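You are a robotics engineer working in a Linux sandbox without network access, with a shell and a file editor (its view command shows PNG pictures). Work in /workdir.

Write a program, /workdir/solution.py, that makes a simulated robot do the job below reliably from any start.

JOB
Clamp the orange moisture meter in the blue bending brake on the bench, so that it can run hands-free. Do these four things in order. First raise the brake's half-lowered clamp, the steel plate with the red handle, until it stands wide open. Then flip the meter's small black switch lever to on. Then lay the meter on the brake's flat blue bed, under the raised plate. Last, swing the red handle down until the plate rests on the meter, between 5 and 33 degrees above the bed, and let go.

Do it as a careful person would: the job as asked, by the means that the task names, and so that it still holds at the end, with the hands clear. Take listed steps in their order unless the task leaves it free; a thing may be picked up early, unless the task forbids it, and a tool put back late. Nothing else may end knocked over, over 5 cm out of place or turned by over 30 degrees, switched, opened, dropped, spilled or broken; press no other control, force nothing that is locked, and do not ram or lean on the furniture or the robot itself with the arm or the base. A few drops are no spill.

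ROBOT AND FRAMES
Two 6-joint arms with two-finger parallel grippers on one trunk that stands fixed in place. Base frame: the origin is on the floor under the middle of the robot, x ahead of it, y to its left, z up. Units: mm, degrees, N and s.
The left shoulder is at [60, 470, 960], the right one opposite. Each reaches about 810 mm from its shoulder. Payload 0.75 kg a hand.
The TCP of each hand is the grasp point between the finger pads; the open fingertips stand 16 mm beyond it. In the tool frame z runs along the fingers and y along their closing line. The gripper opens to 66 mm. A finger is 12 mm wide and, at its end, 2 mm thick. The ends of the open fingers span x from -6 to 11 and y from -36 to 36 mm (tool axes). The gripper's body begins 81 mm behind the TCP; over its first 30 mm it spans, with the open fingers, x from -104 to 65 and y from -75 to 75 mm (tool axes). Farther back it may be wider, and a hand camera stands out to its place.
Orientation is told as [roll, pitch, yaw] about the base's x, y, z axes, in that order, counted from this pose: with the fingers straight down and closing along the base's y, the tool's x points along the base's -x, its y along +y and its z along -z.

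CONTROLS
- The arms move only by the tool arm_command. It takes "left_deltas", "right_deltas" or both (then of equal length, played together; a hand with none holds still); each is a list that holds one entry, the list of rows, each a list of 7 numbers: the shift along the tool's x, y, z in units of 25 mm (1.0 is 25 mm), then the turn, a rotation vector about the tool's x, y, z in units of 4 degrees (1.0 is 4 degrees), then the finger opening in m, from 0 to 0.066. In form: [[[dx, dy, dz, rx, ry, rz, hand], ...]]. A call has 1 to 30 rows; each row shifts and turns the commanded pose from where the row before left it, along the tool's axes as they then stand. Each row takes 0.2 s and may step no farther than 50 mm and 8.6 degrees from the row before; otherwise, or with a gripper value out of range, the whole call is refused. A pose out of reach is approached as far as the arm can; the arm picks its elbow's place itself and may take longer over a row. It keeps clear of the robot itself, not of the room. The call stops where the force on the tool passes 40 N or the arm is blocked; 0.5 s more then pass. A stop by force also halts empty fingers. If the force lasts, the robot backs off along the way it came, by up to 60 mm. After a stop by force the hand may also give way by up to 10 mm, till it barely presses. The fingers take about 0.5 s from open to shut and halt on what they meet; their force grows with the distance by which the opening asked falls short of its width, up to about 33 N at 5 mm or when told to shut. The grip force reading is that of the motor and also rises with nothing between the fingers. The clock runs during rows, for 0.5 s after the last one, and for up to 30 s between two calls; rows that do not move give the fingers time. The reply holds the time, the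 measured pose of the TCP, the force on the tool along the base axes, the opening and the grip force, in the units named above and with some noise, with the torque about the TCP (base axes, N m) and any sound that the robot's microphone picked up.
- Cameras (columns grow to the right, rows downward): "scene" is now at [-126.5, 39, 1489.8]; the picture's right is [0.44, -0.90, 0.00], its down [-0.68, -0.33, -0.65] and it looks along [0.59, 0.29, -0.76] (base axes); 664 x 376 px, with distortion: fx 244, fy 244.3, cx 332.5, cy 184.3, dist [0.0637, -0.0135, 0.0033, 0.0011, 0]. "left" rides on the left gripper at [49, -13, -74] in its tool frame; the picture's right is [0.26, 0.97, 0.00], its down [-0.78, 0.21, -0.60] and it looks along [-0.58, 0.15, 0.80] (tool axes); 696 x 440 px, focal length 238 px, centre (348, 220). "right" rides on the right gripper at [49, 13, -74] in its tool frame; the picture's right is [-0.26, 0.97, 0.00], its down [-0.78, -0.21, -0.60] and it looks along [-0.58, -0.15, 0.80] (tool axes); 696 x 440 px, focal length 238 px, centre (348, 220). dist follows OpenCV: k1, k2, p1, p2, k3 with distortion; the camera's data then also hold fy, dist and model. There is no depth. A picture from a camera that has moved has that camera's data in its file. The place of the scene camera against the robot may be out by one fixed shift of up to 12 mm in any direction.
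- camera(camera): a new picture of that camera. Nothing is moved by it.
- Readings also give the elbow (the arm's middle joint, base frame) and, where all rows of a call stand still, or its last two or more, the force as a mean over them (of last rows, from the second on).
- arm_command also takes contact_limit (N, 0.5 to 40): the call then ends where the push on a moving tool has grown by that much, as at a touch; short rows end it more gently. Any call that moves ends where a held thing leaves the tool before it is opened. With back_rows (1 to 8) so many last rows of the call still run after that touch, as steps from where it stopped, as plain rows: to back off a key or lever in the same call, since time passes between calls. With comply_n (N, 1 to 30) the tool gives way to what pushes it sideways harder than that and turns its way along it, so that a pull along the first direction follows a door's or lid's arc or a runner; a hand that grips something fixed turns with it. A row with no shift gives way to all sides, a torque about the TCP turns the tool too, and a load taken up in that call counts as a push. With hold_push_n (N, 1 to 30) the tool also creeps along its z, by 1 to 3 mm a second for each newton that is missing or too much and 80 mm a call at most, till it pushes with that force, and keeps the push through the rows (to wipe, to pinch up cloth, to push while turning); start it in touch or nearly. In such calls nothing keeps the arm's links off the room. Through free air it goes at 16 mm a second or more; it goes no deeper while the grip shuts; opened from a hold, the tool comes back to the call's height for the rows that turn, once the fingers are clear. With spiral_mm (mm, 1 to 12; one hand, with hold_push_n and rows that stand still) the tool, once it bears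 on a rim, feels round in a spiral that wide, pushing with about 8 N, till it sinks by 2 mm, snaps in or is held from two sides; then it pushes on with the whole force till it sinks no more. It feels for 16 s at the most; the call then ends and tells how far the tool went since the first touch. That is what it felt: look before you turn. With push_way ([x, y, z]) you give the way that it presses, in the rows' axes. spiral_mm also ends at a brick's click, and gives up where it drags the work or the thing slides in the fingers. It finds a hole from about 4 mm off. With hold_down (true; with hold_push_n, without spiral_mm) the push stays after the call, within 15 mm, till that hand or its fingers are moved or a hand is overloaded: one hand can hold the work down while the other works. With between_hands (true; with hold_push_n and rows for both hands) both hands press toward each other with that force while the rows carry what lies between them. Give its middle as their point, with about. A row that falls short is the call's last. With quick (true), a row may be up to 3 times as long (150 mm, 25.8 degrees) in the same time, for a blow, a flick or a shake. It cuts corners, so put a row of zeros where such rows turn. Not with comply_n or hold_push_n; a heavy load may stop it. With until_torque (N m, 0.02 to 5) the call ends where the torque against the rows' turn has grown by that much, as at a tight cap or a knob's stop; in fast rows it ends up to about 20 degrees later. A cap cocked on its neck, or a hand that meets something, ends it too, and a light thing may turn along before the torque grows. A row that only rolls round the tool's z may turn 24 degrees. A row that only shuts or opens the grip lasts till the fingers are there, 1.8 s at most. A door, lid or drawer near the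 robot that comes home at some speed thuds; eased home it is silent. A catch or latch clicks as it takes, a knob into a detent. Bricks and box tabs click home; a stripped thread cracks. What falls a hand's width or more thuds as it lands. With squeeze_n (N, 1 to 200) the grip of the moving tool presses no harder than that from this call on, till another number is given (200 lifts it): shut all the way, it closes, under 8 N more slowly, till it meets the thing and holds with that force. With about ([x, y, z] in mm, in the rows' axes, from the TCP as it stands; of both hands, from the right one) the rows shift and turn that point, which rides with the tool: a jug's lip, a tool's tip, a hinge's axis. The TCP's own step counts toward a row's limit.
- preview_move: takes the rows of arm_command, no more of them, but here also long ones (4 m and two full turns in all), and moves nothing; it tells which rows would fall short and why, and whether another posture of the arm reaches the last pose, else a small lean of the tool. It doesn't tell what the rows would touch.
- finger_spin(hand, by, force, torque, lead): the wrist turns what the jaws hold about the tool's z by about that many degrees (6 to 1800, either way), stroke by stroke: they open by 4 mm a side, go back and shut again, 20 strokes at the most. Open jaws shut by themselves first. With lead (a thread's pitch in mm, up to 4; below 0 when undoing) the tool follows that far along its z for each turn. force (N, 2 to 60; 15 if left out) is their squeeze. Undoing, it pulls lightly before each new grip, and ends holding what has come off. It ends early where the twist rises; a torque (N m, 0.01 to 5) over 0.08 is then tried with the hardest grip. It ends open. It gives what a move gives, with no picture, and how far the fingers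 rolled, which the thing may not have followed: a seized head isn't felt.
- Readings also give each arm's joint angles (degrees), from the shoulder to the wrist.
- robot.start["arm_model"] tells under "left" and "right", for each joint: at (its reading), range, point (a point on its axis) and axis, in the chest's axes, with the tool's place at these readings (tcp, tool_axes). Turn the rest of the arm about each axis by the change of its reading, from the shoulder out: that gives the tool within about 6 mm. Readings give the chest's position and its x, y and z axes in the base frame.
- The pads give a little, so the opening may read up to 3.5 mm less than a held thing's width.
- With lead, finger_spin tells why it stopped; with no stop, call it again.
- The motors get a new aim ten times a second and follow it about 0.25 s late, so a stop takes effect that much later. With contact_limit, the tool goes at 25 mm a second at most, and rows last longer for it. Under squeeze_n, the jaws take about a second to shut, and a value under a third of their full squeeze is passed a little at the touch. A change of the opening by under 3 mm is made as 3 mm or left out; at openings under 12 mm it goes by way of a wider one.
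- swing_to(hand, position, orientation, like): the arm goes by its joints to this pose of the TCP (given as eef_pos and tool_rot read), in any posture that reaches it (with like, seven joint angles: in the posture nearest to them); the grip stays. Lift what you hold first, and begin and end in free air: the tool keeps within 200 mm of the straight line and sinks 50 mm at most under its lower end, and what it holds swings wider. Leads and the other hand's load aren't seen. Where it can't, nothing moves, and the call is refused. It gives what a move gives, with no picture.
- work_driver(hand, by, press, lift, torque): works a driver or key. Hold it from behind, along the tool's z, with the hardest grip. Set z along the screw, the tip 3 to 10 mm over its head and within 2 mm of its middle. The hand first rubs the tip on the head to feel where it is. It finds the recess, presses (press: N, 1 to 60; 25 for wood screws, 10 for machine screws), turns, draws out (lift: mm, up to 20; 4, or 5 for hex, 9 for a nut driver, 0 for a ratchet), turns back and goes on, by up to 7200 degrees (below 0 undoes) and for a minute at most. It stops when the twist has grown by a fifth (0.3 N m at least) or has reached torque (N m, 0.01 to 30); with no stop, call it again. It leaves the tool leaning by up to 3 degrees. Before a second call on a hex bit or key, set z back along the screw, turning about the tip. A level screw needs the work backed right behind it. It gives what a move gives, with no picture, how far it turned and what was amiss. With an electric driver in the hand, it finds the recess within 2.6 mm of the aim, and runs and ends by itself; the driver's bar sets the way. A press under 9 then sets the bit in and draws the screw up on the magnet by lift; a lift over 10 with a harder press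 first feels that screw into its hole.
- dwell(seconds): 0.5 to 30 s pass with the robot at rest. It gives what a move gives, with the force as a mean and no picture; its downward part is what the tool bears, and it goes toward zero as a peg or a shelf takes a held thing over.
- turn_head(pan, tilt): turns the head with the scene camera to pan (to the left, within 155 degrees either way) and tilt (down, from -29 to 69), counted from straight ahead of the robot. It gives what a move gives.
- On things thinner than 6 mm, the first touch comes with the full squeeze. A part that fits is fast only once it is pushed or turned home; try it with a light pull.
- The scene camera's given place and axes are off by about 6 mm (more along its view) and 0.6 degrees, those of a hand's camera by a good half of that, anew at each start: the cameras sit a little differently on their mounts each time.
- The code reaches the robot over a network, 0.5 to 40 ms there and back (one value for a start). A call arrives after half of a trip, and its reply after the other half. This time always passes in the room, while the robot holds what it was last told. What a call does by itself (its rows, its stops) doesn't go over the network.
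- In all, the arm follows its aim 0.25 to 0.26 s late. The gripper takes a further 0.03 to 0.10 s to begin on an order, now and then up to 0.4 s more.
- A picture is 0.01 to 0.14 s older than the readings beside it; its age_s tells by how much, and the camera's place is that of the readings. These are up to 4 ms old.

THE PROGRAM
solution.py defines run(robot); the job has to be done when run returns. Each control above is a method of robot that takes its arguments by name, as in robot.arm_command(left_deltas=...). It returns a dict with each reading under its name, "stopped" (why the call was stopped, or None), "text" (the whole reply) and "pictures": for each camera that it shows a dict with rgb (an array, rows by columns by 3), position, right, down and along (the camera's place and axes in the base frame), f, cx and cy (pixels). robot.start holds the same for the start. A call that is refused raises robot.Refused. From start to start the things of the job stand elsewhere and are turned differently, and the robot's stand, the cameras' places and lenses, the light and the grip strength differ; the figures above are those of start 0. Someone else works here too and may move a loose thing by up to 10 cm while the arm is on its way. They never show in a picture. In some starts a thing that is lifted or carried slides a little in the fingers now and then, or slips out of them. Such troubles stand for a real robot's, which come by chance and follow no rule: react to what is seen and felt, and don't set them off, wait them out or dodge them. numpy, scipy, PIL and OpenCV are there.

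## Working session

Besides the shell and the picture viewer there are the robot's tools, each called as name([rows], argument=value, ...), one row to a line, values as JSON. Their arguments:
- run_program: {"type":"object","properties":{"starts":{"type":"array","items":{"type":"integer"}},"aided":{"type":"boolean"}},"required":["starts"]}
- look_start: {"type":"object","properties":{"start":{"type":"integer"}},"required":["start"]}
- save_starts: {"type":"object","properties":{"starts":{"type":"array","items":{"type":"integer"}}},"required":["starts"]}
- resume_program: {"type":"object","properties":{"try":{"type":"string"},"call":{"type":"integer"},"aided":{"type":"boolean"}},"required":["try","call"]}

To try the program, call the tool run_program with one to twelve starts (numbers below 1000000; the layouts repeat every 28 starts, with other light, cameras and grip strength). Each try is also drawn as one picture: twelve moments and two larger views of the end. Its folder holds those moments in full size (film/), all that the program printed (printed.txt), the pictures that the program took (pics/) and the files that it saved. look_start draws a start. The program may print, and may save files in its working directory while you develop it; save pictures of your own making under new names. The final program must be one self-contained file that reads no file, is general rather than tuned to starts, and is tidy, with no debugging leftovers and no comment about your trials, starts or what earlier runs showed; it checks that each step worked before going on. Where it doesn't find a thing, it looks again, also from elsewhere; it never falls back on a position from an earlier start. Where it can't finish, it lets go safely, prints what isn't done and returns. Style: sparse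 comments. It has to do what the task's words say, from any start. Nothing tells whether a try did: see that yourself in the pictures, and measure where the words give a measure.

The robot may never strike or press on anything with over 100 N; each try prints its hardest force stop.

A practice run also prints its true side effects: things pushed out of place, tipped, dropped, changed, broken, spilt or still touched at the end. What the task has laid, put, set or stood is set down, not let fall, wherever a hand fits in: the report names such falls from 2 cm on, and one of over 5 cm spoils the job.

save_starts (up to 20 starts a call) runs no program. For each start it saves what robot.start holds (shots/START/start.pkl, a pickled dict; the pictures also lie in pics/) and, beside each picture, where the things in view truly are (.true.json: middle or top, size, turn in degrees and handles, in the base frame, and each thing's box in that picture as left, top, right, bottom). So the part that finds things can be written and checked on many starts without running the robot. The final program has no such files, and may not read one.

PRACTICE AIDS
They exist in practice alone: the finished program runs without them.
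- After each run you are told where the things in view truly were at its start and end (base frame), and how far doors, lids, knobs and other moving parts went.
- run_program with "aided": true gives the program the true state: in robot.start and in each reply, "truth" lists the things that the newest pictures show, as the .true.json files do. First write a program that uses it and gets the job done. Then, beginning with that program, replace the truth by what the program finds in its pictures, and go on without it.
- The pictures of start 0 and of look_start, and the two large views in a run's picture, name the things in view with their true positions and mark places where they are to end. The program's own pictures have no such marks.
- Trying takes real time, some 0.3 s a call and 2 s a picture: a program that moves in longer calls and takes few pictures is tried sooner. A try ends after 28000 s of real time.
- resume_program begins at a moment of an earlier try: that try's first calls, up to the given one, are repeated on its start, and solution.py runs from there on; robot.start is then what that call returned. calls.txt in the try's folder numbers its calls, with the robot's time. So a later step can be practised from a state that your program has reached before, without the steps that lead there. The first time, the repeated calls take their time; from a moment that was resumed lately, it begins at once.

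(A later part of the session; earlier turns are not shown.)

run_program(starts=[312,313,314,315,316,317,318,319,320,321,322,323])

```text
start 312: the program ran to its end; ended at 297 s after 153 calls; force stops 0; side effects: none; picture: runs/039_start312/film.png
truly, at the start (base frame, mm): flashing brake clamp middle [570.0, 170.0, 1035.0], turned to 35.0 degrees (shut 0.0, open 85.0); moisture meter power switch middle [359.0, -39.0, 904.0], turned to -0.0 degrees (shut 0.0, open 50.0); moisture meter middle [390.0, -13.0, 874.0], turned -49.0 degrees; flashing brake bed top [570.0, 105.0, 960.0], turned 0.0 degrees; emergency light cord middle [565.0, 413.0, 1117.0]; anchors tilt bin middle [487.0, 267.0, 1321.0], turned to -0.0 degrees (shut 0.0, open 42.0); duct fan wheel middle [577.0, 620.0, 960.0], turned to -0.0 degrees (shut 0.0, open 360.0); barb tees tilt bin middle [612.0, 267.0, 1321.0], turned to -0.0 degrees (shut 0.0, open 42.0)
truly, at the end (base frame, mm): flashing brake clamp middle [570.0, 157.0, 1014.0], turned to 18.7 degrees (shut 0.0, open 85.0); moisture meter power switch middle [520.0, 69.0, 1004.0], turned to 49.9 degrees (shut 0.0, open 50.0); moisture meter middle [534.0, 93.0, 974.0], turned -31.0 degrees; flashing brake bed top [570.0, 105.0, 960.0], turned 0.0 degrees; anchors tilt bin middle [487.0, 267.0, 1321.0], turned to -0.0 degrees (shut 0.0, open 42.0)
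truly, parts that move: flashing brake clamp turns from 0 (shut) to 85 (open) degrees: 35 at the start, 18.7 to 85 on the way, 18.7 at the end; moisture meter power switch turns from 0 (shut) to 50 (open) degrees: -0 at the start, -0 to 49.9 on the way, 49.9 at the end; anchors tilt bin turns from 0 (shut) to 42 (open) degrees: -0 at the start, -0 to -0 on the way, -0 at the end; duct fan wheel turns from 0 (shut) to 360 (open) degrees: -0 at the start, -0 to -0 on the way, -0 at the end; barb tees tilt bin turns from 0 (shut) to 42 (open) degrees: -0 at the start, -0 to -0 on the way, -0 at the end; flashing brake apron lever turns from 0 (shut) to 92 (open) degrees: -0 at the start, -0 to -0 on the way, -0 at the end; clamps tilt bin turns from 0 (shut) to 42 (open) degrees: -0 at the start, -0 to -0 on the way, -0 at the end; flashing strip leg turns from 0 (shut) to 110 (open) degrees: 0 at the start, 0 to 0 on the way, 0 at the end
Trying again: the meter slid toward the fingertips and was put down.
Done: the meter is on, and the plate rests on it at 19 degrees.

start 313: the program ran to its end; ended at 304 s after 169 calls; force stops 0; side effects: none; picture: runs/039_start313/film.png
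truly, at the start (base frame, mm): flashing brake clamp middle [570.0, 170.0, 1035.0], turned to 35.0 degrees (shut 0.0, open 85.0); moisture meter power switch middle [469.0, 45.0, 904.0], turned to -0.0 degrees (shut 0.0, open 50.0); moisture meter middle [468.0, 5.0, 874.0], turned 177.0 degrees; flashing brake bed top [570.0, 105.0, 960.0], turned 0.0 degrees; emergency light cord middle [565.0, 413.0, 1117.0]; anchors tilt bin middle [487.0, 267.0, 1321.0], turned to -0.0 degrees (shut 0.0, open 42.0); duct fan wheel middle [577.0, 620.0, 960.0], turned to -0.0 degrees (shut 0.0, open 360.0); barb tees tilt bin middle [612.0, 267.0, 1321.0], turned to -0.0 degrees (shut 0.0, open 42.0)
truly, at the end (base frame, mm): flashing brake clamp middle [570.0, 157.0, 1013.0], turned to 17.8 degrees (shut 0.0, open 85.0); moisture meter power switch middle [491.0, 87.0, 1004.0], turned to 50.0 degrees (shut 0.0, open 50.0); moisture meter middle [516.0, 101.0, 974.0], turned -60.0 degrees; flashing brake bed top [570.0, 105.0, 960.0], turned 0.0 degrees; anchors tilt bin middle [487.0, 267.0, 1321.0], turned to -0.0 degrees (shut 0.0, open 42.0)
truly, parts that move: flashing brake clamp turns from 0 (shut) to 85 (open) degrees: 35 at the start, 17.8 to 85 on the way, 17.8 at the end; moisture meter power switch turns from 0 (shut) to 50 (open) degrees: -0 at the start, -0 to 50 on the way, 50 at the end; anchors tilt bin turns from 0 (shut) to 42 (open) degrees: -0 at the start, -0 to -0 on the way, -0 at the end; duct fan wheel turns from 0 (shut) to 360 (open) degrees: -0 at the start, -0 to -0 on the way, -0 at the end; barb tees tilt bin turns from 0 (shut) to 42 (open) degrees: -0 at the start, -0 to -0 on the way, -0 at the end; flashing brake apron lever turns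 from 0 (shut) to 92 (open) degrees: -0 at the start, -0 to -0 on the way, -0 at the end; clamps tilt bin turns from 0 (shut) to 42 (open) degrees: -0 at the start, -0 to -0 on the way, -0 at the end; flashing strip leg turns from 0 (shut) to 110 (open) degrees: 0 at the start, 0 to 0 on the way, 0 at the end
Done: the meter is on, and the plate rests on it at 17 degrees.

start 314: the program ran to its end; ended at 397 s after 207 calls; force stops 0; side effects: none; picture: runs/039_start314/film.png
truly, at the start (base frame, mm): flashing brake clamp middle [570.0, 170.0, 1035.0], turned to 35.0 degrees (shut 0.0, open 85.0); moisture meter power switch middle [382.0, 40.0, 904.0], turned to -0.0 degrees (shut 0.0, open 50.0); moisture meter middle [421.0, 29.0, 874.0], turned -105.0 degrees; flashing brake bed top [570.0, 105.0, 960.0], turned 0.0 degrees; emergency light cord middle [565.0, 413.0, 1117.0]; anchors tilt bin middle [487.0, 267.0, 1321.0], turned to -0.0 degrees (shut 0.0, open 42.0); duct fan wheel middle [577.0, 620.0, 960.0], turned to -0.0 degrees (shut 0.0, open 360.0); barb tees tilt bin middle [612.0, 267.0, 1321.0], turned to -0.0 degrees (shut 0.0, open 42.0)
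truly, at the end (base frame, mm): flashing brake clamp middle [570.0, 157.0, 1013.0], turned to 17.5 degrees (shut 0.0, open 85.0); moisture meter power switch middle [491.0, 85.0, 1004.0], turned to 50.0 degrees (shut 0.0, open 50.0); moisture meter middle [515.0, 99.0, 974.0], turned -60.0 degrees; flashing brake bed top [570.0, 105.0, 960.0], turned 0.0 degrees; anchors tilt bin middle [487.0, 267.0, 1321.0], turned to -0.0 degrees (shut 0.0, open 42.0)
truly, parts that move: flashing brake clamp turns from 0 (shut) to 85 (open) degrees: 35 at the start, 17.5 to 85 on the way, 17.5 at the end; moisture meter power switch turns from 0 (shut) to 50 (open) degrees: -0 at the start, -0 to 50 on the way, 50 at the end; anchors tilt bin turns from 0 (shut) to 42 (open) degrees: -0 at the start, -0 to -0 on the way, -0 at the end; duct fan wheel turns from 0 (shut) to 360 (open) degrees: -0 at the start, -0 to -0 on the way, -0 at the end; barb tees tilt bin turns from 0 (shut) to 42 (open) degrees: -0 at the start, -0 to -0 on the way, -0 at the end; flashing brake apron lever turns from 0 (shut) to 92 (open) degrees: -0 at the start, -0 to -0 on the way, -0 at the end; clamps tilt bin turns from 0 (shut) to 42 (open) degrees: -0 at the start, -0 to -0 on the way, -0 at the end; flashing strip leg turns from 0 (shut) to 110 (open) degrees: 0 at the start, 0 to 0 on the way, 0 at the end
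Done: the meter is on, and the plate rests on it at 17 degrees.

start 315: the program ran to its end; ended at 261 s after 140 calls; force stops 0; side effects: none; picture: runs/039_start315/film.png
truly, at the start (base frame, mm): flashing brake clamp middle [620.0, 170.0, 1035.0], turned to 35.0 degrees (shut 0.0, open 85.0); moisture meter power switch middle [383.0, -28.0, 904.0], turned to -0.0 degrees (shut 0.0, open 50.0); moisture meter middle [422.0, -16.0, 874.0], turned -74.0 degrees; flashing brake bed top [620.0, 105.0, 960.0], turned 0.0 degrees; emergency light cord middle [615.0, 413.0, 1117.0]; anchors tilt bin middle [538.0, 267.0, 1321.0], turned to -0.0 degrees (shut 0.0, open 42.0); duct fan wheel middle [627.0, 620.0, 960.0], turned to -0.0 degrees (shut 0.0, open 360.0); barb tees tilt bin middle [663.0, 267.0, 1321.0], turned to -0.0 degrees (shut 0.0, open 42.0)
truly, at the end (base frame, mm): flashing brake clamp middle [620.0, 158.0, 1015.0], turned to 19.5 degrees (shut 0.0, open 85.0); moisture meter power switch middle [550.0, 72.0, 1004.0], turned to 49.9 degrees (shut 0.0, open 50.0); moisture meter middle [564.0, 96.0, 974.0], turned -29.0 degrees; flashing brake bed top [620.0, 105.0, 960.0], turned 0.0 degrees; anchors tilt bin middle [538.0, 267.0, 1321.0], turned to -0.0 degrees (shut 0.0, open 42.0)
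truly, parts that move: flashing brake clamp turns from 0 (shut) to 85 (open) degrees: 35 at the start, 19.5 to 85 on the way, 19.5 at the end; moisture meter power switch turns from 0 (shut) to 50 (open) degrees: -0 at the start, -0 to 49.9 on the way, 49.9 at the end; anchors tilt bin turns from 0 (shut) to 42 (open) degrees: -0 at the start, -0 to -0 on the way, -0 at the end; duct fan wheel turns from 0 (shut) to 360 (open) degrees: -0 at the start, -0 to -0 on the way, -0 at the end; barb tees tilt bin turns from 0 (shut) to 42 (open) degrees: -0 at the start, -0 to -0 on the way, -0 at the end; flashing brake apron lever turns from 0 (shut) to 92 (open) degrees: -0 at the start, -0 to -0 on the way, -0 at the end; clamps tilt bin turns from 0 (shut) to 42 (open) degrees: -0 at the start, -0 to -0 on the way, -0 at the end; flashing strip leg turns from 0 (shut) to 110 (open) degrees: 0 at the start, 0 to 0 on the way, 0 at the end
Done: the meter is on, and the plate rests on it at 20 degrees.

start 316: the program ran to its end; ended at 338 s after 166 calls; force stops 0; side effects: none; picture: runs/039_start316/film.png
truly, at the start (base frame, mm): flashing brake clamp middle [570.0, 170.0, 1035.0], turned to 35.0 degrees (shut 0.0, open 85.0); moisture meter power switch middle [457.0, -23.0, 904.0], turned to -0.0 degrees (shut 0.0, open 50.0); moisture meter middle [417.0, -18.0, 874.0], turned 83.0 degrees; flashing brake bed top [570.0, 105.0, 960.0], turned 0.0 degrees; emergency light cord middle [565.0, 413.0, 1117.0]; anchors tilt bin middle [487.0, 267.0, 1321.0], turned to -0.0 degrees (shut 0.0, open 42.0); duct fan wheel middle [577.0, 620.0, 960.0], turned to -0.0 degrees (shut 0.0, open 360.0); barb tees tilt bin middle [612.0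, 267.0, 1321.0], turned to -0.0 degrees (shut 0.0, open 42.0)
truly, at the end (base frame, mm): flashing brake clamp middle [570.0, 158.0, 1015.0], turned to 19.3 degrees (shut 0.0, open 85.0); moisture meter power switch middle [523.0, 70.0, 1004.0], turned to 50.0 degrees (shut 0.0, open 50.0); moisture meter middle [535.0, 96.0, 974.0], turned -25.0 degrees; flashing brake bed top [570.0, 105.0, 960.0], turned 0.0 degrees; anchors tilt bin middle [487.0, 267.0, 1321.0], turned to -0.0 degrees (shut 0.0, open 42.0)
truly, parts that move: flashing brake clamp turns from 0 (shut) to 85 (open) degrees: 35 at the start, 19.3 to 85 on the way, 19.3 at the end; moisture meter power switch turns from 0 (shut) to 50 (open) degrees: -0 at the start, -0 to 50 on the way, 50 at the end; anchors tilt bin turns from 0 (shut) to 42 (open) degrees: -0 at the start, -0 to -0 on the way, -0 at the end; duct fan wheel turns from 0 (shut) to 360 (open) degrees: -0 at the start, -0 to -0 on the way, -0 at the end; barb tees tilt bin turns from 0 (shut) to 42 (open) degrees: -0 at the start, -0 to -0 on the way, -0 at the end; flashing brake apron lever turns from 0 (shut) to 92 (open) degrees: -0 at the start, -0 to -0 on the way, -0 at the end; clamps tilt bin turns from 0 (shut) to 42 (open) degrees: -0 at the start, -0 to -0 on the way, -0 at the end; flashing strip leg turns from 0 (shut) to 110 (open) degrees: 0 at the start, 0 to 0 on the way, 0 at the end
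Trying again: the meter isn't where it was.
Done: the meter is on, and the plate rests on it at 19 degrees.

start 317: the program ran to its end; ended at 288 s after 147 calls; force stops 0; side effects: none; picture: runs/039_start317/film.png
truly, at the start (base frame, mm): flashing brake clamp middle [570.0, 170.0, 1035.0], turned to 35.0 degrees (shut 0.0, open 85.0); moisture meter power switch middle [372.0, -36.0, 904.0], turned to -0.0 degrees (shut 0.0, open 50.0); moisture meter middle [379.0, 4.0, 874.0], turned -9.0 degrees; flashing brake bed top [570.0, 105.0, 960.0], turned 0.0 degrees; emergency light cord middle [565.0, 413.0, 1117.0]; anchors tilt bin middle [487.0, 267.0, 1321.0], turned to -0.0 degrees (shut 0.0, open 42.0); duct fan wheel middle [577.0, 620.0, 960.0], turned to -0.0 degrees (shut 0.0, open 360.0); barb tees tilt bin middle [612.0, 267.0, 1321.0], turned to -0.0 degrees (shut 0.0, open 42.0)
truly, at the end (base frame, mm): flashing brake clamp middle [570.0, 158.0, 1015.0], turned to 19.1 degrees (shut 0.0, open 85.0); moisture meter power switch middle [513.0, 69.0, 1004.0], turned to 50.0 degrees (shut 0.0, open 50.0); moisture meter middle [525.0, 94.0, 974.0], turned -25.0 degrees; flashing brake bed top [570.0, 105.0, 960.0], turned 0.0 degrees; anchors tilt bin middle [487.0, 267.0, 1321.0], turned to -0.0 degrees (shut 0.0, open 42.0)
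truly, parts that move: flashing brake clamp turns from 0 (shut) to 85 (open) degrees: 35 at the start, 19.1 to 85 on the way, 19.1 at the end; moisture meter power switch turns from 0 (shut) to 50 (open) degrees: -0 at the start, -0 to 50 on the way, 50 at the end; anchors tilt bin turns from 0 (shut) to 42 (open) degrees: -0 at the start, -0 to -0 on the way, -0 at the end; duct fan wheel turns from 0 (shut) to 360 (open) degrees: -0 at the start, -0 to -0 on the way, -0 at the end; barb tees tilt bin turns from 0 (shut) to 42 (open) degrees: -0 at the start, -0 to -0 on the way, -0 at the end; flashing brake apron lever turns from 0 (shut) to 92 (open) degrees: -0 at the start, -0 to -0 on the way, -0 at the end; clamps tilt bin turns from 0 (shut) to 42 (open) degrees: -0 at the start, -0 to -0 on the way, -0 at the end; flashing strip leg turns from 0 (shut) to 110 (open) degrees: 0 at the start, 0 to 0 on the way, 0 at the end
Done: the meter is on, and the plate rests on it at 19 degrees.

start 318: the program ran to its end; ended at 264 s after 136 calls; force stops 0; side effects: none; picture: runs/039_start318/film.png
truly, at the start (base frame, mm): flashing brake clamp middle [570.0, 170.0, 1035.0], turned to 35.0 degrees (shut 0.0, open 85.0); moisture meter power switch middle [343.0, 22.0, 904.0], turned to -0.0 degrees (shut 0.0, open 50.0); moisture meter middle [380.0, 5.0, 874.0], turned -114.0 degrees; flashing brake bed top [570.0, 105.0, 960.0], turned 0.0 degrees; emergency light cord middle [565.0, 413.0, 1117.0]; anchors tilt bin middle [487.0, 267.0, 1321.0], turned to -0.0 degrees (shut 0.0, open 42.0); duct fan wheel middle [577.0, 620.0, 960.0], turned to -0.0 degrees (shut 0.0, open 360.0); barb tees tilt bin middle [612.0, 267.0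, 1321.0], turned to -0.0 degrees (shut 0.0, open 42.0)
truly, at the end (base frame, mm): flashing brake clamp middle [570.0, 157.0, 1014.0], turned to 18.8 degrees (shut 0.0, open 85.0); moisture meter power switch middle [503.0, 68.0, 1004.0], turned to 49.9 degrees (shut 0.0, open 50.0); moisture meter middle [515.0, 94.0, 974.0], turned -26.0 degrees; flashing brake bed top [570.0, 105.0, 960.0], turned 0.0 degrees; anchors tilt bin middle [487.0, 267.0, 1321.0], turned to -0.0 degrees (shut 0.0, open 42.0)
truly, parts that move: flashing brake clamp turns from 0 (shut) to 85 (open) degrees: 35 at the start, 18.8 to 85 on the way, 18.8 at the end; moisture meter power switch turns from 0 (shut) to 50 (open) degrees: -0 at the start, -0 to 49.9 on the way, 49.9 at the end; anchors tilt bin turns from 0 (shut) to 42 (open) degrees: -0 at the start, -0 to -0 on the way, -0 at the end; duct fan wheel turns from 0 (shut) to 360 (open) degrees: -0 at the start, -0 to -0 on the way, -0 at the end; barb tees tilt bin turns from 0 (shut) to 42 (open) degrees: -0 at the start, -0 to -0 on the way, -0 at the end; flashing brake apron lever turns from 0 (shut) to 92 (open) degrees: -0 at the start, -0 to -0 on the way, -0 at the end; clamps tilt bin turns from 0 (shut) to 42 (open) degrees: -0 at the start, -0 to -0 on the way, -0 at the end; flashing strip leg turns from 0 (shut) to 110 (open) degrees: 0 at the start, 0 to 0 on the way, 0 at the end
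Done: the meter is on, and the plate rests on it at 19 degrees.

start 319: the program ran to its end; ended at 268 s after 138 calls; force stops 0; side effects: none; picture: runs/039_start319/film.png
truly, at the start (base frame, mm): flashing brake clamp middle [570.0, 170.0, 1035.0], turned to 35.0 degrees (shut 0.0, open 85.0); moisture meter power switch middle [420.0, 3.0, 904.0], turned to -0.0 degrees (shut 0.0, open 50.0); moisture meter middle [383.0, 21.0, 874.0], turned 64.0 degrees; flashing brake bed top [570.0, 105.0, 960.0], turned 0.0 degrees; emergency light cord middle [565.0, 413.0, 1117.0]; anchors tilt bin middle [487.0, 267.0, 1321.0], turned to -0.0 degrees (shut 0.0, open 42.0); duct fan wheel middle [577.0, 620.0, 960.0], turned to -0.0 degrees (shut 0.0, open 360.0); barb tees tilt bin middle [612.0, 267.0, 1321.0], turned to -0.0 degrees (shut 0.0, open 42.0)
truly, at the end (base frame, mm): flashing brake clamp middle [570.0, 158.0, 1015.0], turned to 19.3 degrees (shut 0.0, open 85.0); moisture meter power switch middle [502.0, 70.0, 1004.0], turned to 50.0 degrees (shut 0.0, open 50.0); moisture meter middle [514.0, 96.0, 974.0], turned -25.0 degrees; flashing brake bed top [570.0, 105.0, 960.0], turned 0.0 degrees; anchors tilt bin middle [487.0, 267.0, 1321.0], turned to -0.0 degrees (shut 0.0, open 42.0)
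truly, parts that move: flashing brake clamp turns from 0 (shut) to 85 (open) degrees: 35 at the start, 19.3 to 85 on the way, 19.3 at the end; moisture meter power switch turns from 0 (shut) to 50 (open) degrees: -0 at the start, -0 to 50 on the way, 50 at the end; anchors tilt bin turns from 0 (shut) to 42 (open) degrees: -0 at the start, -0 to -0 on the way, -0 at the end; duct fan wheel turns from 0 (shut) to 360 (open) degrees: -0 at the start, -0 to -0 on the way, -0 at the end; barb tees tilt bin turns from 0 (shut) to 42 (open) degrees: -0 at the start, -0 to -0 on the way, -0 at the end; flashing brake apron lever turns from 0 (shut) to 92 (open) degrees: -0 at the start, -0 to -0 on the way, -0 at the end; clamps tilt bin turns from 0 (shut) to 42 (open) degrees: -0 at the start, -0 to -0 on the way, -0 at the end; flashing strip leg turns from 0 (shut) to 110 (open) degrees: 0 at the start, 0 to 0 on the way, 0 at the end
Done: the meter is on, and the plate rests on it at 19 degrees.

start 320: the program ran to its end; ended at 326 s after 169 calls; force stops 0; side effects: none; picture: runs/039_start320/film.png
truly, at the start (base frame, mm): flashing brake clamp middle [570.0, 120.0, 1035.0], turned to 35.0 degrees (shut 0.0, open 85.0); moisture meter power switch middle [362.0, -70.0, 904.0], turned to -0.0 degrees (shut 0.0, open 50.0); moisture meter middle [388.0, -39.0, 874.0], turned -40.0 degrees; flashing brake bed top [570.0, 55.0, 960.0], turned 0.0 degrees; emergency light cord middle [565.0, 363.0, 1117.0]; duct fan wheel middle [577.0, 570.0, 960.0], turned to -0.0 degrees (shut 0.0, open 360.0); anchors tilt bin middle [488.0, 217.0, 1321.0], turned to -0.0 degrees (shut 0.0, open 42.0); barb tees tilt bin middle [612.0, 217.0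, 1321.0], turned to -0.0 degrees (shut 0.0, open 42.0)
truly, at the end (base frame, mm): flashing brake clamp middle [570.0, 108.0, 1015.0], turned to 19.5 degrees (shut 0.0, open 85.0); moisture meter power switch middle [504.0, 21.0, 1004.0], turned to 50.0 degrees (shut 0.0, open 50.0); moisture meter middle [516.0, 46.0, 974.0], turned -25.0 degrees; flashing brake bed top [570.0, 55.0, 960.0], turned 0.0 degrees; anchors tilt bin middle [488.0, 217.0, 1321.0], turned to -0.0 degrees (shut 0.0, open 42.0)
truly, parts that move: flashing brake clamp turns from 0 (shut) to 85 (open) degrees: 35 at the start, 19.5 to 85 on the way, 19.5 at the end; moisture meter power switch turns from 0 (shut) to 50 (open) degrees: -0 at the start, -0 to 50 on the way, 50 at the end; duct fan wheel turns from 0 (shut) to 360 (open) degrees: -0 at the start, -0 to -0 on the way, -0 at the end; anchors tilt bin turns from 0 (shut) to 42 (open) degrees: -0 at the start, -0 to -0 on the way, -0 at the end; barb tees tilt bin turns from 0 (shut) to 42 (open) degrees: -0 at the start, -0 to -0 on the way, -0 at the end; flashing brake apron lever turns from 0 (shut) to 92 (open) degrees: -0 at the start, -0 to -0 on the way, -0 at the end; clamps tilt bin turns from 0 (shut) to 42 (open) degrees: -0 at the start, -0 to -0 on the way, -0 at the end; flashing strip leg turns from 0 (shut) to 110 (open) degrees: 0 at the start, 0 to 0 on the way, 0 at the end
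Trying again: the meter isn't where it was.
Done: the meter is on, and the plate rests on it at 20 degrees.

start 321: the program ran to its end; ended at 309 s after 158 calls; force stops 0; side effects: none; picture: runs/039_start321/film.png
truly, at the start (base frame, mm): flashing brake clamp middle [620.0, 170.0, 1035.0], turned to 35.0 degrees (shut 0.0, open 85.0); moisture meter power switch middle [520.0, 13.0, 904.0], turned to -0.0 degrees (shut 0.0, open 50.0); moisture meter middle [481.0, 23.0, 874.0], turned 76.0 degrees; flashing brake bed top [620.0, 105.0, 960.0], turned 0.0 degrees; emergency light cord middle [615.0, 413.0, 1117.0]; anchors tilt bin middle [538.0, 267.0, 1321.0], turned to -0.0 degrees (shut 0.0, open 42.0); duct fan wheel middle [627.0, 620.0, 960.0], turned to -0.0 degrees (shut 0.0, open 360.0); barb tees tilt bin middle [663.0, 267.0, 1321.0], turned to -0.0 degrees (shut 0.0, open 42.0)
truly, at the end (base frame, mm): flashing brake clamp middle [620.0, 157.0, 1015.0], turned to 19.0 degrees (shut 0.0, open 85.0); moisture meter power switch middle [551.0, 70.0, 1004.0], turned to 50.0 degrees (shut 0.0, open 50.0); moisture meter middle [565.0, 95.0, 974.0], turned -30.0 degrees; flashing brake bed top [620.0, 105.0, 960.0], turned 0.0 degrees; anchors tilt bin middle [538.0, 267.0, 1321.0], turned to -0.0 degrees (shut 0.0, open 42.0)
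truly, parts that move: flashing brake clamp turns from 0 (shut) to 85 (open) degrees: 35 at the start, 19 to 85 on the way, 19 at the end; moisture meter power switch turns from 0 (shut) to 50 (open) degrees: -0 at the start, -0 to 50 on the way, 50 at the end; anchors tilt bin turns from 0 (shut) to 42 (open) degrees: -0 at the start, -0 to -0 on the way, -0 at the end; duct fan wheel turns from 0 (shut) to 360 (open) degrees: -0 at the start, -0 to -0 on the way, -0 at the end; barb tees tilt bin turns from 0 (shut) to 42 (open) degrees: -0 at the start, -0 to -0 on the way, -0 at the end; flashing brake apron lever turns from 0 (shut) to 92 (open) degrees: -0 at the start, -0 to -0 on the way, -0 at the end; clamps tilt bin turns from 0 (shut) to 42 (open) degrees: -0 at the start, -0 to -0 on the way, -0 at the end; flashing strip leg turns from 0 (shut) to 110 (open) degrees: 0 at the start, 0 to 0 on the way, 0 at the end
Done: the meter is on, and the plate rests on it at 19 degrees.

start 322: the program ran to its end; ended at 290 s after 162 calls; force stops 0; side effects: none; picture: runs/039_start322/film.png
truly, at the start (base frame, mm): flashing brake clamp middle [570.0, 220.0, 1035.0], turned to 35.0 degrees (shut 0.0, open 85.0); moisture meter power switch middle [355.0, 73.0, 904.0], turned to -0.0 degrees (shut 0.0, open 50.0); moisture meter middle [361.0, 113.0, 874.0], turned -8.0 degrees; flashing brake bed top [570.0, 155.0, 960.0], turned 0.0 degrees; emergency light cord middle [565.0, 463.0, 1117.0]; anchors tilt bin middle [487.0, 317.0, 1321.0], turned to -0.0 degrees (shut 0.0, open 42.0); duct fan wheel middle [577.0, 670.0, 960.0], turned to -0.0 degrees (shut 0.0, open 360.0); barb tees tilt bin middle [612.0, 317.0, 1321.0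], turned to -0.0 degrees (shut 0.0, open 42.0)
truly, at the end (base frame, mm): flashing brake clamp middle [570.0, 207.0, 1013.0], turned to 17.7 degrees (shut 0.0, open 85.0); moisture meter power switch middle [502.0, 136.0, 1004.0], turned to 49.9 degrees (shut 0.0, open 50.0); moisture meter middle [527.0, 150.0, 974.0], turned -60.0 degrees; anchors tilt bin middle [487.0, 317.0, 1321.0], turned to -0.0 degrees (shut 0.0, open 42.0)
truly, parts that move: flashing brake clamp turns from 0 (shut) to 85 (open) degrees: 35 at the start, 17.7 to 85 on the way, 17.7 at the end; moisture meter power switch turns from 0 (shut) to 50 (open) degrees: -0 at the start, -0 to 49.9 on the way, 49.9 at the end; anchors tilt bin turns from 0 (shut) to 42 (open) degrees: -0 at the start, -0 to -0 on the way, -0 at the end; duct fan wheel turns from 0 (shut) to 360 (open) degrees: -0 at the start, -0 to -0 on the way, -0 at the end; barb tees tilt bin turns from 0 (shut) to 42 (open) degrees: -0 at the start, -0 to -0 on the way, -0 at the end; flashing brake apron lever turns from 0 (shut) to 92 (open) degrees: -0 at the start, -0 to -0 on the way, -0 at the end; clamps tilt bin turns from 0 (shut) to 42 (open) degrees: -0 at the start, -0 to -0 on the way, -0 at the end; flashing strip leg turns from 0 (shut) to 110 (open) degrees: 0 at the start, 0 to 0 on the way, 0 at the end
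Done: the meter is on, and the plate rests on it at 18 degrees.

start 323: the program ran to its end; ended at 345 s after 178 calls; force stops 0; side effects: none; picture: runs/039_start323/film.png
truly, at the start (base frame, mm): flashing brake clamp middle [570.0, 170.0, 1035.0], turned to 35.0 degrees (shut 0.0, open 85.0); moisture meter power switch middle [445.0, 15.0, 904.0], turned to -0.0 degrees (shut 0.0, open 50.0); moisture meter middle [407.0, -1.0, 874.0], turned 113.0 degrees; flashing brake bed top [570.0, 105.0, 960.0], turned 0.0 degrees; emergency light cord middle [565.0, 413.0, 1117.0]; anchors tilt bin middle [487.0, 267.0, 1321.0], turned to -0.0 degrees (shut 0.0, open 42.0); duct fan wheel middle [577.0, 620.0, 960.0], turned to -0.0 degrees (shut 0.0, open 360.0); barb tees tilt bin middle [612.0, 267.0, 1321.0], turned to -0.0 degrees (shut 0.0, open 42.0)
truly, at the end (base frame, mm): flashing brake clamp middle [570.0, 157.0, 1013.0], turned to 17.7 degrees (shut 0.0, open 85.0); moisture meter power switch middle [492.0, 86.0, 1004.0], turned to 50.0 degrees (shut 0.0, open 50.0); moisture meter middle [516.0, 100.0, 974.0], turned -60.0 degrees; flashing brake bed top [570.0, 105.0, 960.0], turned 0.0 degrees; anchors tilt bin middle [487.0, 267.0, 1321.0], turned to -0.0 degrees (shut 0.0, open 42.0)
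truly, parts that move: flashing brake clamp turns from 0 (shut) to 85 (open) degrees: 35 at the start, 17.7 to 85 on the way, 17.7 at the end; moisture meter power switch turns from 0 (shut) to 50 (open) degrees: -0 at the start, -0 to 50 on the way, 50 at the end; anchors tilt bin turns from 0 (shut) to 42 (open) degrees: -0 at the start, -0 to -0 on the way, -0 at the end; duct fan wheel turns from 0 (shut) to 360 (open) degrees: -0 at the start, -0 to -0 on the way, -0 at the end; barb tees tilt bin turns from 0 (shut) to 42 (open) degrees: -0 at the start, -0 to -0 on the way, -0 at the end; flashing brake apron lever turns from 0 (shut) to 92 (open) degrees: -0 at the start, -0 to -0 on the way, -0 at the end; clamps tilt bin turns from 0 (shut) to 42 (open) degrees: -0 at the start, -0 to -0 on the way, -0 at the end; flashing strip leg turns from 0 (shut) to 110 (open) degrees: 0 at the start, 0 to 0 on the way, 0 at the end
Trying again: the meter isn't where it was.
Done: the meter is on, and the plate rests on it at 18 degrees.
```

```bash
cd /workdir && cp solution.py /tmp/before.py && cat src/[a-z]_*.py | diff -q - solution.py; wc -l solution.py; grep -c "BLIND\|dbg\|pickle" solution.py; ls -d runs/039_* runs/04* 2>/dev/null
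```

```text
1634 solution.py
0
runs/039_start312
runs/039_start313
runs/039_start314
runs/039_start315
runs/039_start316
runs/039_start317
runs/039_start318
runs/039_start319
runs/039_start320
runs/039_start321
runs/039_start322
runs/039_start323
```

View /workdir/runs/039_start312/film.png

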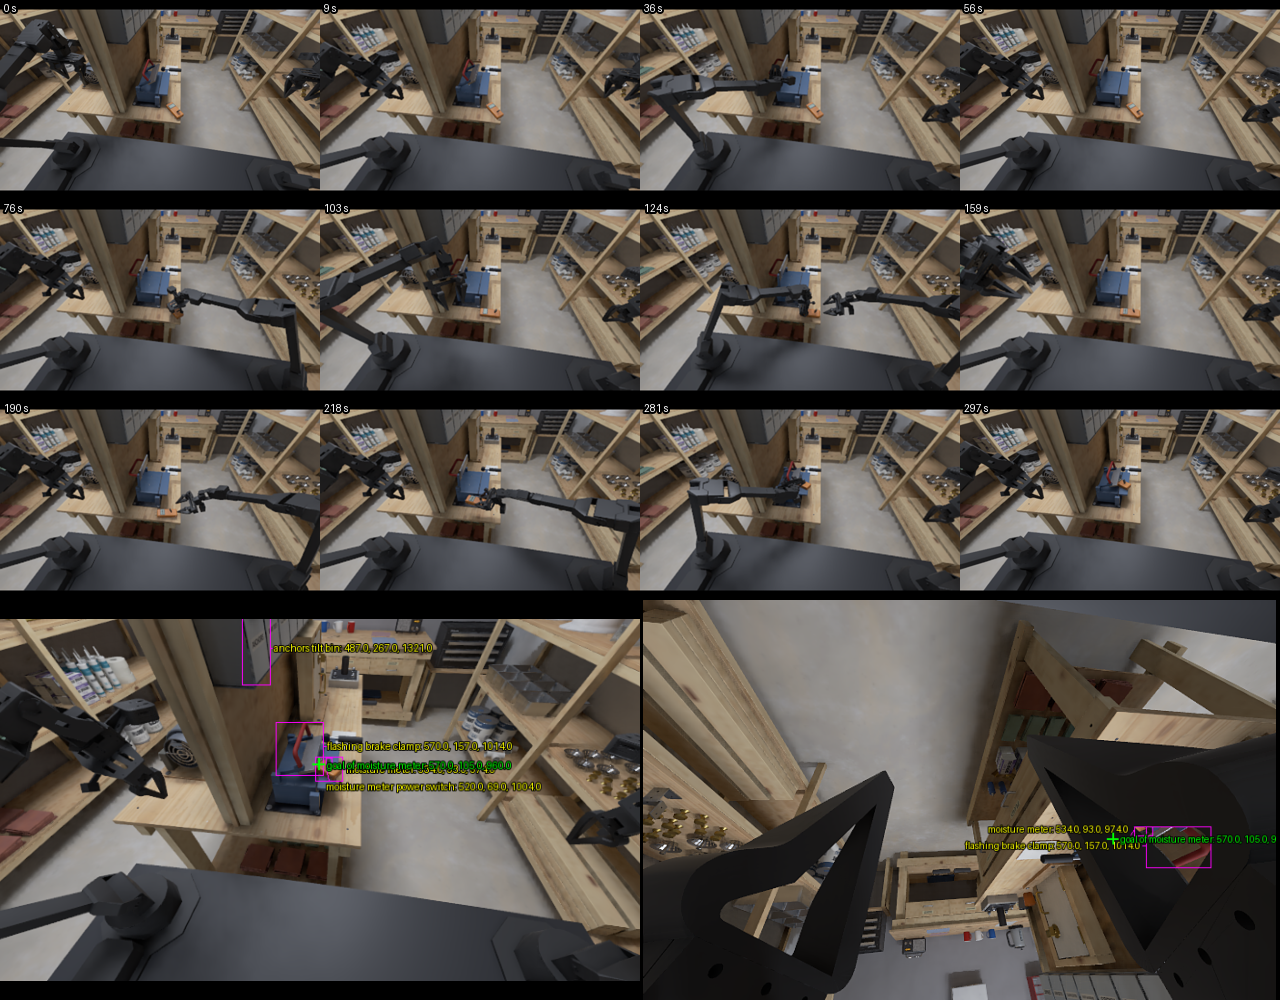

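run_program(starts=[324,325,326,327,328,329,330,331])

```text
start 324: the program ran to its end; ended at 300 s after 166 calls; force stops 0; side effects: none; picture: runs/040_start324/film.png
truly, at the start (base frame, mm): flashing brake clamp middle [570.0, 170.0, 1035.0], turned to 35.0 degrees (shut 0.0, open 85.0); moisture meter power switch middle [383.0, 32.0, 904.0], turned to -0.0 degrees (shut 0.0, open 50.0); moisture meter middle [423.0, 24.0, 874.0], turned -102.0 degrees; flashing brake bed top [570.0, 105.0, 960.0], turned 0.0 degrees; emergency light cord middle [565.0, 413.0, 1117.0]; anchors tilt bin middle [487.0, 267.0, 1321.0], turned to -0.0 degrees (shut 0.0, open 42.0); duct fan wheel middle [577.0, 620.0, 960.0], turned to -0.0 degrees (shut 0.0, open 360.0); barb tees tilt bin middle [612.0, 267.0, 1321.0], turned to -0.0 degrees (shut 0.0, open 42.0)
truly, at the end (base frame, mm): flashing brake clamp middle [570.0, 158.0, 1015.0], turned to 19.5 degrees (shut 0.0, open 85.0); moisture meter power switch middle [513.0, 71.0, 1004.0], turned to 50.0 degrees (shut 0.0, open 50.0); moisture meter middle [525.0, 96.0, 974.0], turned -25.0 degrees; flashing brake bed top [570.0, 105.0, 960.0], turned 0.0 degrees; anchors tilt bin middle [487.0, 267.0, 1321.0], turned to -0.0 degrees (shut 0.0, open 42.0)
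truly, parts that move: flashing brake clamp turns from 0 (shut) to 85 (open) degrees: 35 at the start, 19.5 to 85 on the way, 19.5 at the end; moisture meter power switch turns from 0 (shut) to 50 (open) degrees: -0 at the start, -0 to 50 on the way, 50 at the end; anchors tilt bin turns from 0 (shut) to 42 (open) degrees: -0 at the start, -0 to -0 on the way, -0 at the end; duct fan wheel turns from 0 (shut) to 360 (open) degrees: -0 at the start, -0 to -0 on the way, -0 at the end; barb tees tilt bin turns from 0 (shut) to 42 (open) degrees: -0 at the start, -0 to -0 on the way, -0 at the end; flashing brake apron lever turns from 0 (shut) to 92 (open) degrees: -0 at the start, -0 to -0 on the way, -0 at the end; clamps tilt bin turns from 0 (shut) to 42 (open) degrees: -0 at the start, -0 to -0 on the way, -0 at the end; flashing strip leg turns from 0 (shut) to 110 (open) degrees: 0 at the start, 0 to 0 on the way, 0 at the end
Done: the meter is on, and the plate rests on it at 19 degrees.

start 325: the program ran to its end; ended at 270 s after 136 calls; force stops 0; side effects: none; picture: runs/040_start325/film.png
truly, at the start (base frame, mm): flashing brake clamp middle [570.0, 170.0, 1035.0], turned to 35.0 degrees (shut 0.0, open 85.0); moisture meter power switch middle [366.0, 31.0, 904.0], turned to -0.0 degrees (shut 0.0, open 50.0); moisture meter middle [359.0, 71.0, 874.0], turned 11.0 degrees; flashing brake bed top [570.0, 105.0, 960.0], turned 0.0 degrees; emergency light cord middle [565.0, 413.0, 1117.0]; anchors tilt bin middle [487.0, 267.0, 1321.0], turned to -0.0 degrees (shut 0.0, open 42.0); duct fan wheel middle [577.0, 620.0, 960.0], turned to -0.0 degrees (shut 0.0, open 360.0); barb tees tilt bin middle [612.0, 267.0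, 1321.0], turned to -0.0 degrees (shut 0.0, open 42.0)
truly, at the end (base frame, mm): flashing brake clamp middle [570.0, 158.0, 1015.0], turned to 19.3 degrees (shut 0.0, open 85.0); moisture meter power switch middle [501.0, 70.0, 1004.0], turned to 49.8 degrees (shut 0.0, open 50.0); moisture meter middle [513.0, 96.0, 974.0], turned -25.0 degrees; flashing brake bed top [570.0, 105.0, 960.0], turned 0.0 degrees; anchors tilt bin middle [487.0, 267.0, 1321.0], turned to -0.0 degrees (shut 0.0, open 42.0)
truly, parts that move: flashing brake clamp turns from 0 (shut) to 85 (open) degrees: 35 at the start, 19.3 to 85 on the way, 19.3 at the end; moisture meter power switch turns from 0 (shut) to 50 (open) degrees: -0 at the start, -0 to 49.8 on the way, 49.8 at the end; anchors tilt bin turns from 0 (shut) to 42 (open) degrees: -0 at the start, -0 to -0 on the way, -0 at the end; duct fan wheel turns from 0 (shut) to 360 (open) degrees: -0 at the start, -0 to -0 on the way, -0 at the end; barb tees tilt bin turns from 0 (shut) to 42 (open) degrees: -0 at the start, -0 to -0 on the way, -0 at the end; flashing brake apron lever turns from 0 (shut) to 92 (open) degrees: -0 at the start, -0 to -0 on the way, -0 at the end; clamps tilt bin turns from 0 (shut) to 42 (open) degrees: -0 at the start, -0 to -0 on the way, -0 at the end; flashing strip leg turns from 0 (shut) to 110 (open) degrees: 0 at the start, 0 to 0 on the way, 0 at the end
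Done: the meter is on, and the plate rests on it at 19 degrees.

start 326: the program ran to its end; ended at 266 s after 136 calls; force stops 0; side effects: none; picture: runs/040_start326/film.png
truly, at the start (base frame, mm): flashing brake clamp middle [620.0, 120.0, 1035.0], turned to 35.0 degrees (shut 0.0, open 85.0); moisture meter power switch middle [397.0, -89.0, 904.0], turned to -0.0 degrees (shut 0.0, open 50.0); moisture meter middle [402.0, -49.0, 874.0], turned -7.0 degrees; flashing brake bed top [620.0, 55.0, 960.0], turned 0.0 degrees; emergency light cord middle [615.0, 363.0, 1117.0]; anchors tilt bin middle [538.0, 217.0, 1321.0], turned to -0.0 degrees (shut 0.0, open 42.0); duct fan wheel middle [627.0, 570.0, 960.0], turned to -0.0 degrees (shut 0.0, open 360.0)
truly, at the end (base frame, mm): flashing brake clamp middle [620.0, 107.0, 1014.0], turned to 18.6 degrees (shut 0.0, open 85.0); moisture meter power switch middle [559.0, 20.0, 1004.0], turned to 49.9 degrees (shut 0.0, open 50.0); moisture meter middle [575.0, 43.0, 974.0], turned -35.0 degrees; flashing brake bed top [620.0, 55.0, 960.0], turned 0.0 degrees; anchors tilt bin middle [538.0, 217.0, 1321.0], turned to -0.0 degrees (shut 0.0, open 42.0)
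truly, parts that move: flashing brake clamp turns from 0 (shut) to 85 (open) degrees: 35 at the start, 18.6 to 85 on the way, 18.6 at the end; moisture meter power switch turns from 0 (shut) to 50 (open) degrees: -0 at the start, -0 to 49.9 on the way, 49.9 at the end; anchors tilt bin turns from 0 (shut) to 42 (open) degrees: -0 at the start, -0 to -0 on the way, -0 at the end; duct fan wheel turns from 0 (shut) to 360 (open) degrees: -0 at the start, -0 to -0 on the way, -0 at the end; barb tees tilt bin turns from 0 (shut) to 42 (open) degrees: -0 at the start, -0 to -0 on the way, -0 at the end; flashing brake apron lever turns from 0 (shut) to 92 (open) degrees: -0 at the start, -0 to -0 on the way, -0 at the end; clamps tilt bin turns from 0 (shut) to 42 (open) degrees: -0 at the start, -0 to -0 on the way, -0 at the end; flashing strip leg turns from 0 (shut) to 110 (open) degrees: 0 at the start, 0 to 0 on the way, 0 at the end
Trying again: the meter isn't where it was.
Done: the meter is on, and the plate rests on it at 18 degrees.

start 327: the program ran to its end; ended at 333 s after 173 calls; force stops 0; side effects: none; picture: runs/040_start327/film.png
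truly, at the start (base frame, mm): flashing brake clamp middle [570.0, 170.0, 1035.0], turned to 35.0 degrees (shut 0.0, open 85.0); moisture meter power switch middle [445.0, 6.0, 904.0], turned to -0.0 degrees (shut 0.0, open 50.0); moisture meter middle [406.0, -6.0, 874.0], turned 107.0 degrees; flashing brake bed top [570.0, 105.0, 960.0], turned 0.0 degrees; emergency light cord middle [565.0, 413.0, 1117.0]; anchors tilt bin middle [487.0, 267.0, 1321.0], turned to -0.0 degrees (shut 0.0, open 42.0); duct fan wheel middle [577.0, 620.0, 960.0], turned to -0.0 degrees (shut 0.0, open 360.0); barb tees tilt bin middle [612.0, 267.0, 1321.0], turned to -0.0 degrees (shut 0.0, open 42.0)
truly, at the end (base frame, mm): flashing brake clamp middle [570.0, 157.0, 1014.0], turned to 18.3 degrees (shut 0.0, open 85.0); moisture meter power switch middle [503.0, 88.0, 1004.0], turned to 50.0 degrees (shut 0.0, open 50.0); moisture meter middle [527.0, 102.0, 974.0], turned -59.0 degrees; anchors tilt bin middle [487.0, 267.0, 1321.0], turned to -0.0 degrees (shut 0.0, open 42.0)
truly, parts that move: flashing brake clamp turns from 0 (shut) to 85 (open) degrees: 35 at the start, 18.3 to 85 on the way, 18.3 at the end; moisture meter power switch turns from 0 (shut) to 50 (open) degrees: -0 at the start, -0 to 50 on the way, 50 at the end; anchors tilt bin turns from 0 (shut) to 42 (open) degrees: -0 at the start, -0 to -0 on the way, -0 at the end; duct fan wheel turns from 0 (shut) to 360 (open) degrees: -0 at the start, -0 to -0 on the way, -0 at the end; barb tees tilt bin turns from 0 (shut) to 42 (open) degrees: -0 at the start, -0 to -0 on the way, -0 at the end; flashing brake apron lever turns from 0 (shut) to 92 (open) degrees: -0 at the start, -0 to -0 on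 the way, -0 at the end; clamps tilt bin turns from 0 (shut) to 42 (open) degrees: -0 at the start, -0 to -0 on the way, -0 at the end; flashing strip leg turns from 0 (shut) to 110 (open) degrees: 0 at the start, 0 to 0 on the way, 0 at the end
Done: the meter is on, and the plate rests on it at 18 degrees.

start 328: the program ran to its end; ended at 296 s after 153 calls; force stops 0; side effects: none; picture: runs/040_start328/film.png
truly, at the start (base frame, mm): flashing brake clamp middle [570.0, 120.0, 1035.0], turned to 35.0 degrees (shut 0.0, open 85.0); moisture meter power switch middle [417.0, -77.0, 904.0], turned to -0.0 degrees (shut 0.0, open 50.0); moisture meter middle [449.0, -52.0, 874.0], turned -52.0 degrees; flashing brake bed top [570.0, 55.0, 960.0], turned 0.0 degrees; emergency light cord middle [565.0, 363.0, 1117.0]; anchors tilt bin middle [488.0, 217.0, 1321.0], turned to -0.0 degrees (shut 0.0, open 42.0); duct fan wheel middle [577.0, 570.0, 960.0], turned to -0.0 degrees (shut 0.0, open 360.0); duct fan power switch middle [580.0, 686.0, 907.0], turned to -0.0 degrees (shut 0.0, open 50.0); barb tees tilt bin middle [612.0, 217.0, 1321.0], turned to -0.0 degrees (shut 0.0, open 42.0)
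truly, at the end (base frame, mm): flashing brake clamp middle [570.0, 108.0, 1015.0], turned to 19.3 degrees (shut 0.0, open 85.0); moisture meter power switch middle [538.0, 21.0, 1004.0], turned to 50.0 degrees (shut 0.0, open 50.0); moisture meter middle [552.0, 46.0, 974.0], turned -29.0 degrees; flashing brake bed top [570.0, 55.0, 960.0], turned 0.0 degrees; anchors tilt bin middle [488.0, 217.0, 1321.0], turned to -0.0 degrees (shut 0.0, open 42.0)
truly, parts that move: flashing brake clamp turns from 0 (shut) to 85 (open) degrees: 35 at the start, 19.3 to 85 on the way, 19.3 at the end; moisture meter power switch turns from 0 (shut) to 50 (open) degrees: -0 at the start, -0 to 50 on the way, 50 at the end; anchors tilt bin turns from 0 (shut) to 42 (open) degrees: -0 at the start, -0 to -0 on the way, -0 at the end; duct fan wheel turns from 0 (shut) to 360 (open) degrees: -0 at the start, -0 to -0 on the way, -0 at the end; duct fan power switch turns from 0 (shut) to 50 (open) degrees: -0 at the start, -0 to -0 on the way, -0 at the end; barb tees tilt bin turns from 0 (shut) to 42 (open) degrees: -0 at the start, -0 to -0 on the way, -0 at the end; flashing brake apron lever turns from 0 (shut) to 92 (open) degrees: -0 at the start, -0 to -0 on the way, -0 at the end; clamps tilt bin turns from 0 (shut) to 42 (open) degrees: -0 at the start, -0 to -0 on the way, -0 at the end
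Trying again: the meter isn't where it was.
Done: the meter is on, and the plate rests on it at 19 degrees.

start 329: the program ran to its end; ended at 308 s after 171 calls; force stops 0; side effects: none; picture: runs/040_start329/film.png
truly, at the start (base frame, mm): flashing brake clamp middle [570.0, 220.0, 1035.0], turned to 35.0 degrees (shut 0.0, open 85.0); moisture meter power switch middle [366.0, 21.0, 904.0], turned to -0.0 degrees (shut 0.0, open 50.0); moisture meter middle [379.0, 60.0, 874.0], turned -19.0 degrees; flashing brake bed top [570.0, 155.0, 960.0], turned 0.0 degrees; emergency light cord middle [565.0, 463.0, 1117.0]; anchors tilt bin middle [487.0, 317.0, 1321.0], turned to -0.0 degrees (shut 0.0, open 42.0); duct fan wheel middle [577.0, 670.0, 960.0], turned to -0.0 degrees (shut 0.0, open 360.0); barb tees tilt bin middle [612.0, 317.0, 1321.0], turned to -0.0 degrees (shut 0.0, open 42.0)
truly, at the end (base frame, mm): flashing brake clamp middle [570.0, 207.0, 1013.0], turned to 17.9 degrees (shut 0.0, open 85.0); moisture meter power switch middle [531.0, 137.0, 1004.0], turned to 50.0 degrees (shut 0.0, open 50.0); moisture meter middle [555.0, 151.0, 974.0], turned -60.0 degrees; flashing brake bed top [570.0, 155.0, 960.0], turned 0.0 degrees; anchors tilt bin middle [487.0, 317.0, 1321.0], turned to -0.0 degrees (shut 0.0, open 42.0)
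truly, parts that move: flashing brake clamp turns from 0 (shut) to 85 (open) degrees: 35 at the start, 17.9 to 85 on the way, 17.9 at the end; moisture meter power switch turns from 0 (shut) to 50 (open) degrees: -0 at the start, -0 to 50 on the way, 50 at the end; anchors tilt bin turns from 0 (shut) to 42 (open) degrees: -0 at the start, -0 to -0 on the way, -0 at the end; duct fan wheel turns from 0 (shut) to 360 (open) degrees: -0 at the start, -0 to -0 on the way, -0 at the end; barb tees tilt bin turns from 0 (shut) to 42 (open) degrees: -0 at the start, -0 to -0 on the way, -0 at the end; flashing brake apron lever turns from 0 (shut) to 92 (open) degrees: -0 at the start, -0 to -0 on the way, -0 at the end; clamps tilt bin turns from 0 (shut) to 42 (open) degrees: -0 at the start, -0 to -0 on the way, -0 at the end; flashing strip leg turns from 0 (shut) to 110 (open) degrees: 0 at the start, 0 to 0 on the way, 0 at the end
Done: the meter is on, and the plate rests on it at 18 degrees.

start 330: the program ran to its end; ended at 340 s after 170 calls; force stops 0; side effects: none; picture: runs/040_start330/film.png
truly, at the start (base frame, mm): flashing brake clamp middle [570.0, 120.0, 1035.0], turned to 35.0 degrees (shut 0.0, open 85.0); moisture meter power switch middle [409.0, -69.0, 904.0], turned to -0.0 degrees (shut 0.0, open 50.0); moisture meter middle [444.0, -48.0, 874.0], turned -58.0 degrees; flashing brake bed top [570.0, 55.0, 960.0], turned 0.0 degrees; emergency light cord middle [565.0, 363.0, 1117.0]; duct fan wheel middle [577.0, 570.0, 960.0], turned to -0.0 degrees (shut 0.0, open 360.0); anchors tilt bin middle [488.0, 217.0, 1321.0], turned to -0.0 degrees (shut 0.0, open 42.0); duct fan power switch middle [580.0,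 686.0, 907.0], turned to -0.0 degrees (shut 0.0, open 50.0); barb tees tilt bin middle [612.0, 217.0, 1321.0], turned to -0.0 degrees (shut 0.0, open 42.0)
truly, at the end (base frame, mm): flashing brake clamp middle [570.0, 106.0, 1011.0], turned to 16.2 degrees (shut 0.0, open 85.0); moisture meter power switch middle [501.0, 29.0, 1004.0], turned to 50.0 degrees (shut 0.0, open 50.0); moisture meter middle [525.0, 43.0, 974.0], turned -60.0 degrees; flashing brake bed top [570.0, 55.0, 960.0], turned 0.0 degrees; anchors tilt bin middle [488.0, 217.0, 1321.0], turned to -0.0 degrees (shut 0.0, open 42.0)
truly, parts that move: flashing brake clamp turns from 0 (shut) to 85 (open) degrees: 35 at the start, 16.2 to 85 on the way, 16.2 at the end; moisture meter power switch turns from 0 (shut) to 50 (open) degrees: -0 at the start, -0 to 50 on the way, 50 at the end; duct fan wheel turns from 0 (shut) to 360 (open) degrees: -0 at the start, -0 to -0 on the way, -0 at the end; anchors tilt bin turns from 0 (shut) to 42 (open) degrees: -0 at the start, -0 to -0 on the way, -0 at the end; duct fan power switch turns from 0 (shut) to 50 (open) degrees: -0 at the start, -0 to -0 on the way, -0 at the end; barb tees tilt bin turns from 0 (shut) to 42 (open) degrees: -0 at the start, -0 to -0 on the way, -0 at the end; flashing brake apron lever turns from 0 (shut) to 92 (open) degrees: -0 at the start, -0 to -0 on the way, -0 at the end; clamps tilt bin turns from 0 (shut) to 42 (open) degrees: -0 at the start, -0 to -0 on the way, -0 at the end
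Done: the meter is on, and the plate rests on it at 16 degrees.

start 331: the program ran to its end; ended at 356 s after 176 calls; force stops 1, the hardest at 40 N; side effects: none; picture: runs/040_start331/film.png
truly, at the start (base frame, mm): flashing brake clamp middle [570.0, 120.0, 1035.0], turned to 35.0 degrees (shut 0.0, open 85.0); moisture meter power switch middle [427.0, -77.0, 904.0], turned to -0.0 degrees (shut 0.0, open 50.0); moisture meter middle [429.0, -37.0, 874.0], turned -3.0 degrees; flashing brake bed top [570.0, 55.0, 960.0], turned 0.0 degrees; emergency light cord middle [565.0, 363.0, 1117.0]; anchors tilt bin middle [488.0, 217.0, 1321.0], turned to -0.0 degrees (shut 0.0, open 42.0); duct fan wheel middle [577.0, 570.0, 960.0], turned to -0.0 degrees (shut 0.0, open 360.0); barb tees tilt bin middle [612.0, 217.0, 1321.0], turned to -0.0 degrees (shut 0.0, open 42.0); duct fan power switch middle [580.0, 686.0, 907.0], turned to -0.0 degrees (shut 0.0, open 50.0)
truly, at the end (base frame, mm): flashing brake clamp middle [570.0, 107.0, 1014.0], turned to 18.8 degrees (shut 0.0, open 85.0); moisture meter power switch middle [559.0, 20.0, 1004.0], turned to 49.9 degrees (shut 0.0, open 50.0); moisture meter middle [573.0, 44.0, 974.0], turned -31.0 degrees; flashing brake bed top [570.0, 55.0, 960.0], turned 0.0 degrees; anchors tilt bin middle [488.0, 217.0, 1321.0], turned to -0.0 degrees (shut 0.0, open 42.0)
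truly, parts that move: flashing brake clamp turns from 0 (shut) to 85 (open) degrees: 35 at the start, 18.8 to 85 on the way, 18.8 at the end; moisture meter power switch turns from 0 (shut) to 50 (open) degrees: -0 at the start, -0 to 49.9 on the way, 49.9 at the end; anchors tilt bin turns from 0 (shut) to 42 (open) degrees: -0 at the start, -0 to -0 on the way, -0 at the end; duct fan wheel turns from 0 (shut) to 360 (open) degrees: -0 at the start, -0 to -0 on the way, -0 at the end; barb tees tilt bin turns from 0 (shut) to 42 (open) degrees: -0 at the start, -0 to -0 on the way, -0 at the end; duct fan power switch turns from 0 (shut) to 50 (open) degrees: -0 at the start, -0 to -0 on the way, -0 at the end; flashing brake apron lever turns from 0 (shut) to 92 (open) degrees: -0 at the start, -0 to -0 on the way, -0 at the end; clamps tilt bin turns from 0 (shut) to 42 (open) degrees: -0 at the start, -0 to -0 on the way, -0 at the end
Trying again: the meter isn't where it was.
Done: the meter is on, and the plate rests on it at 18 degrees.
```

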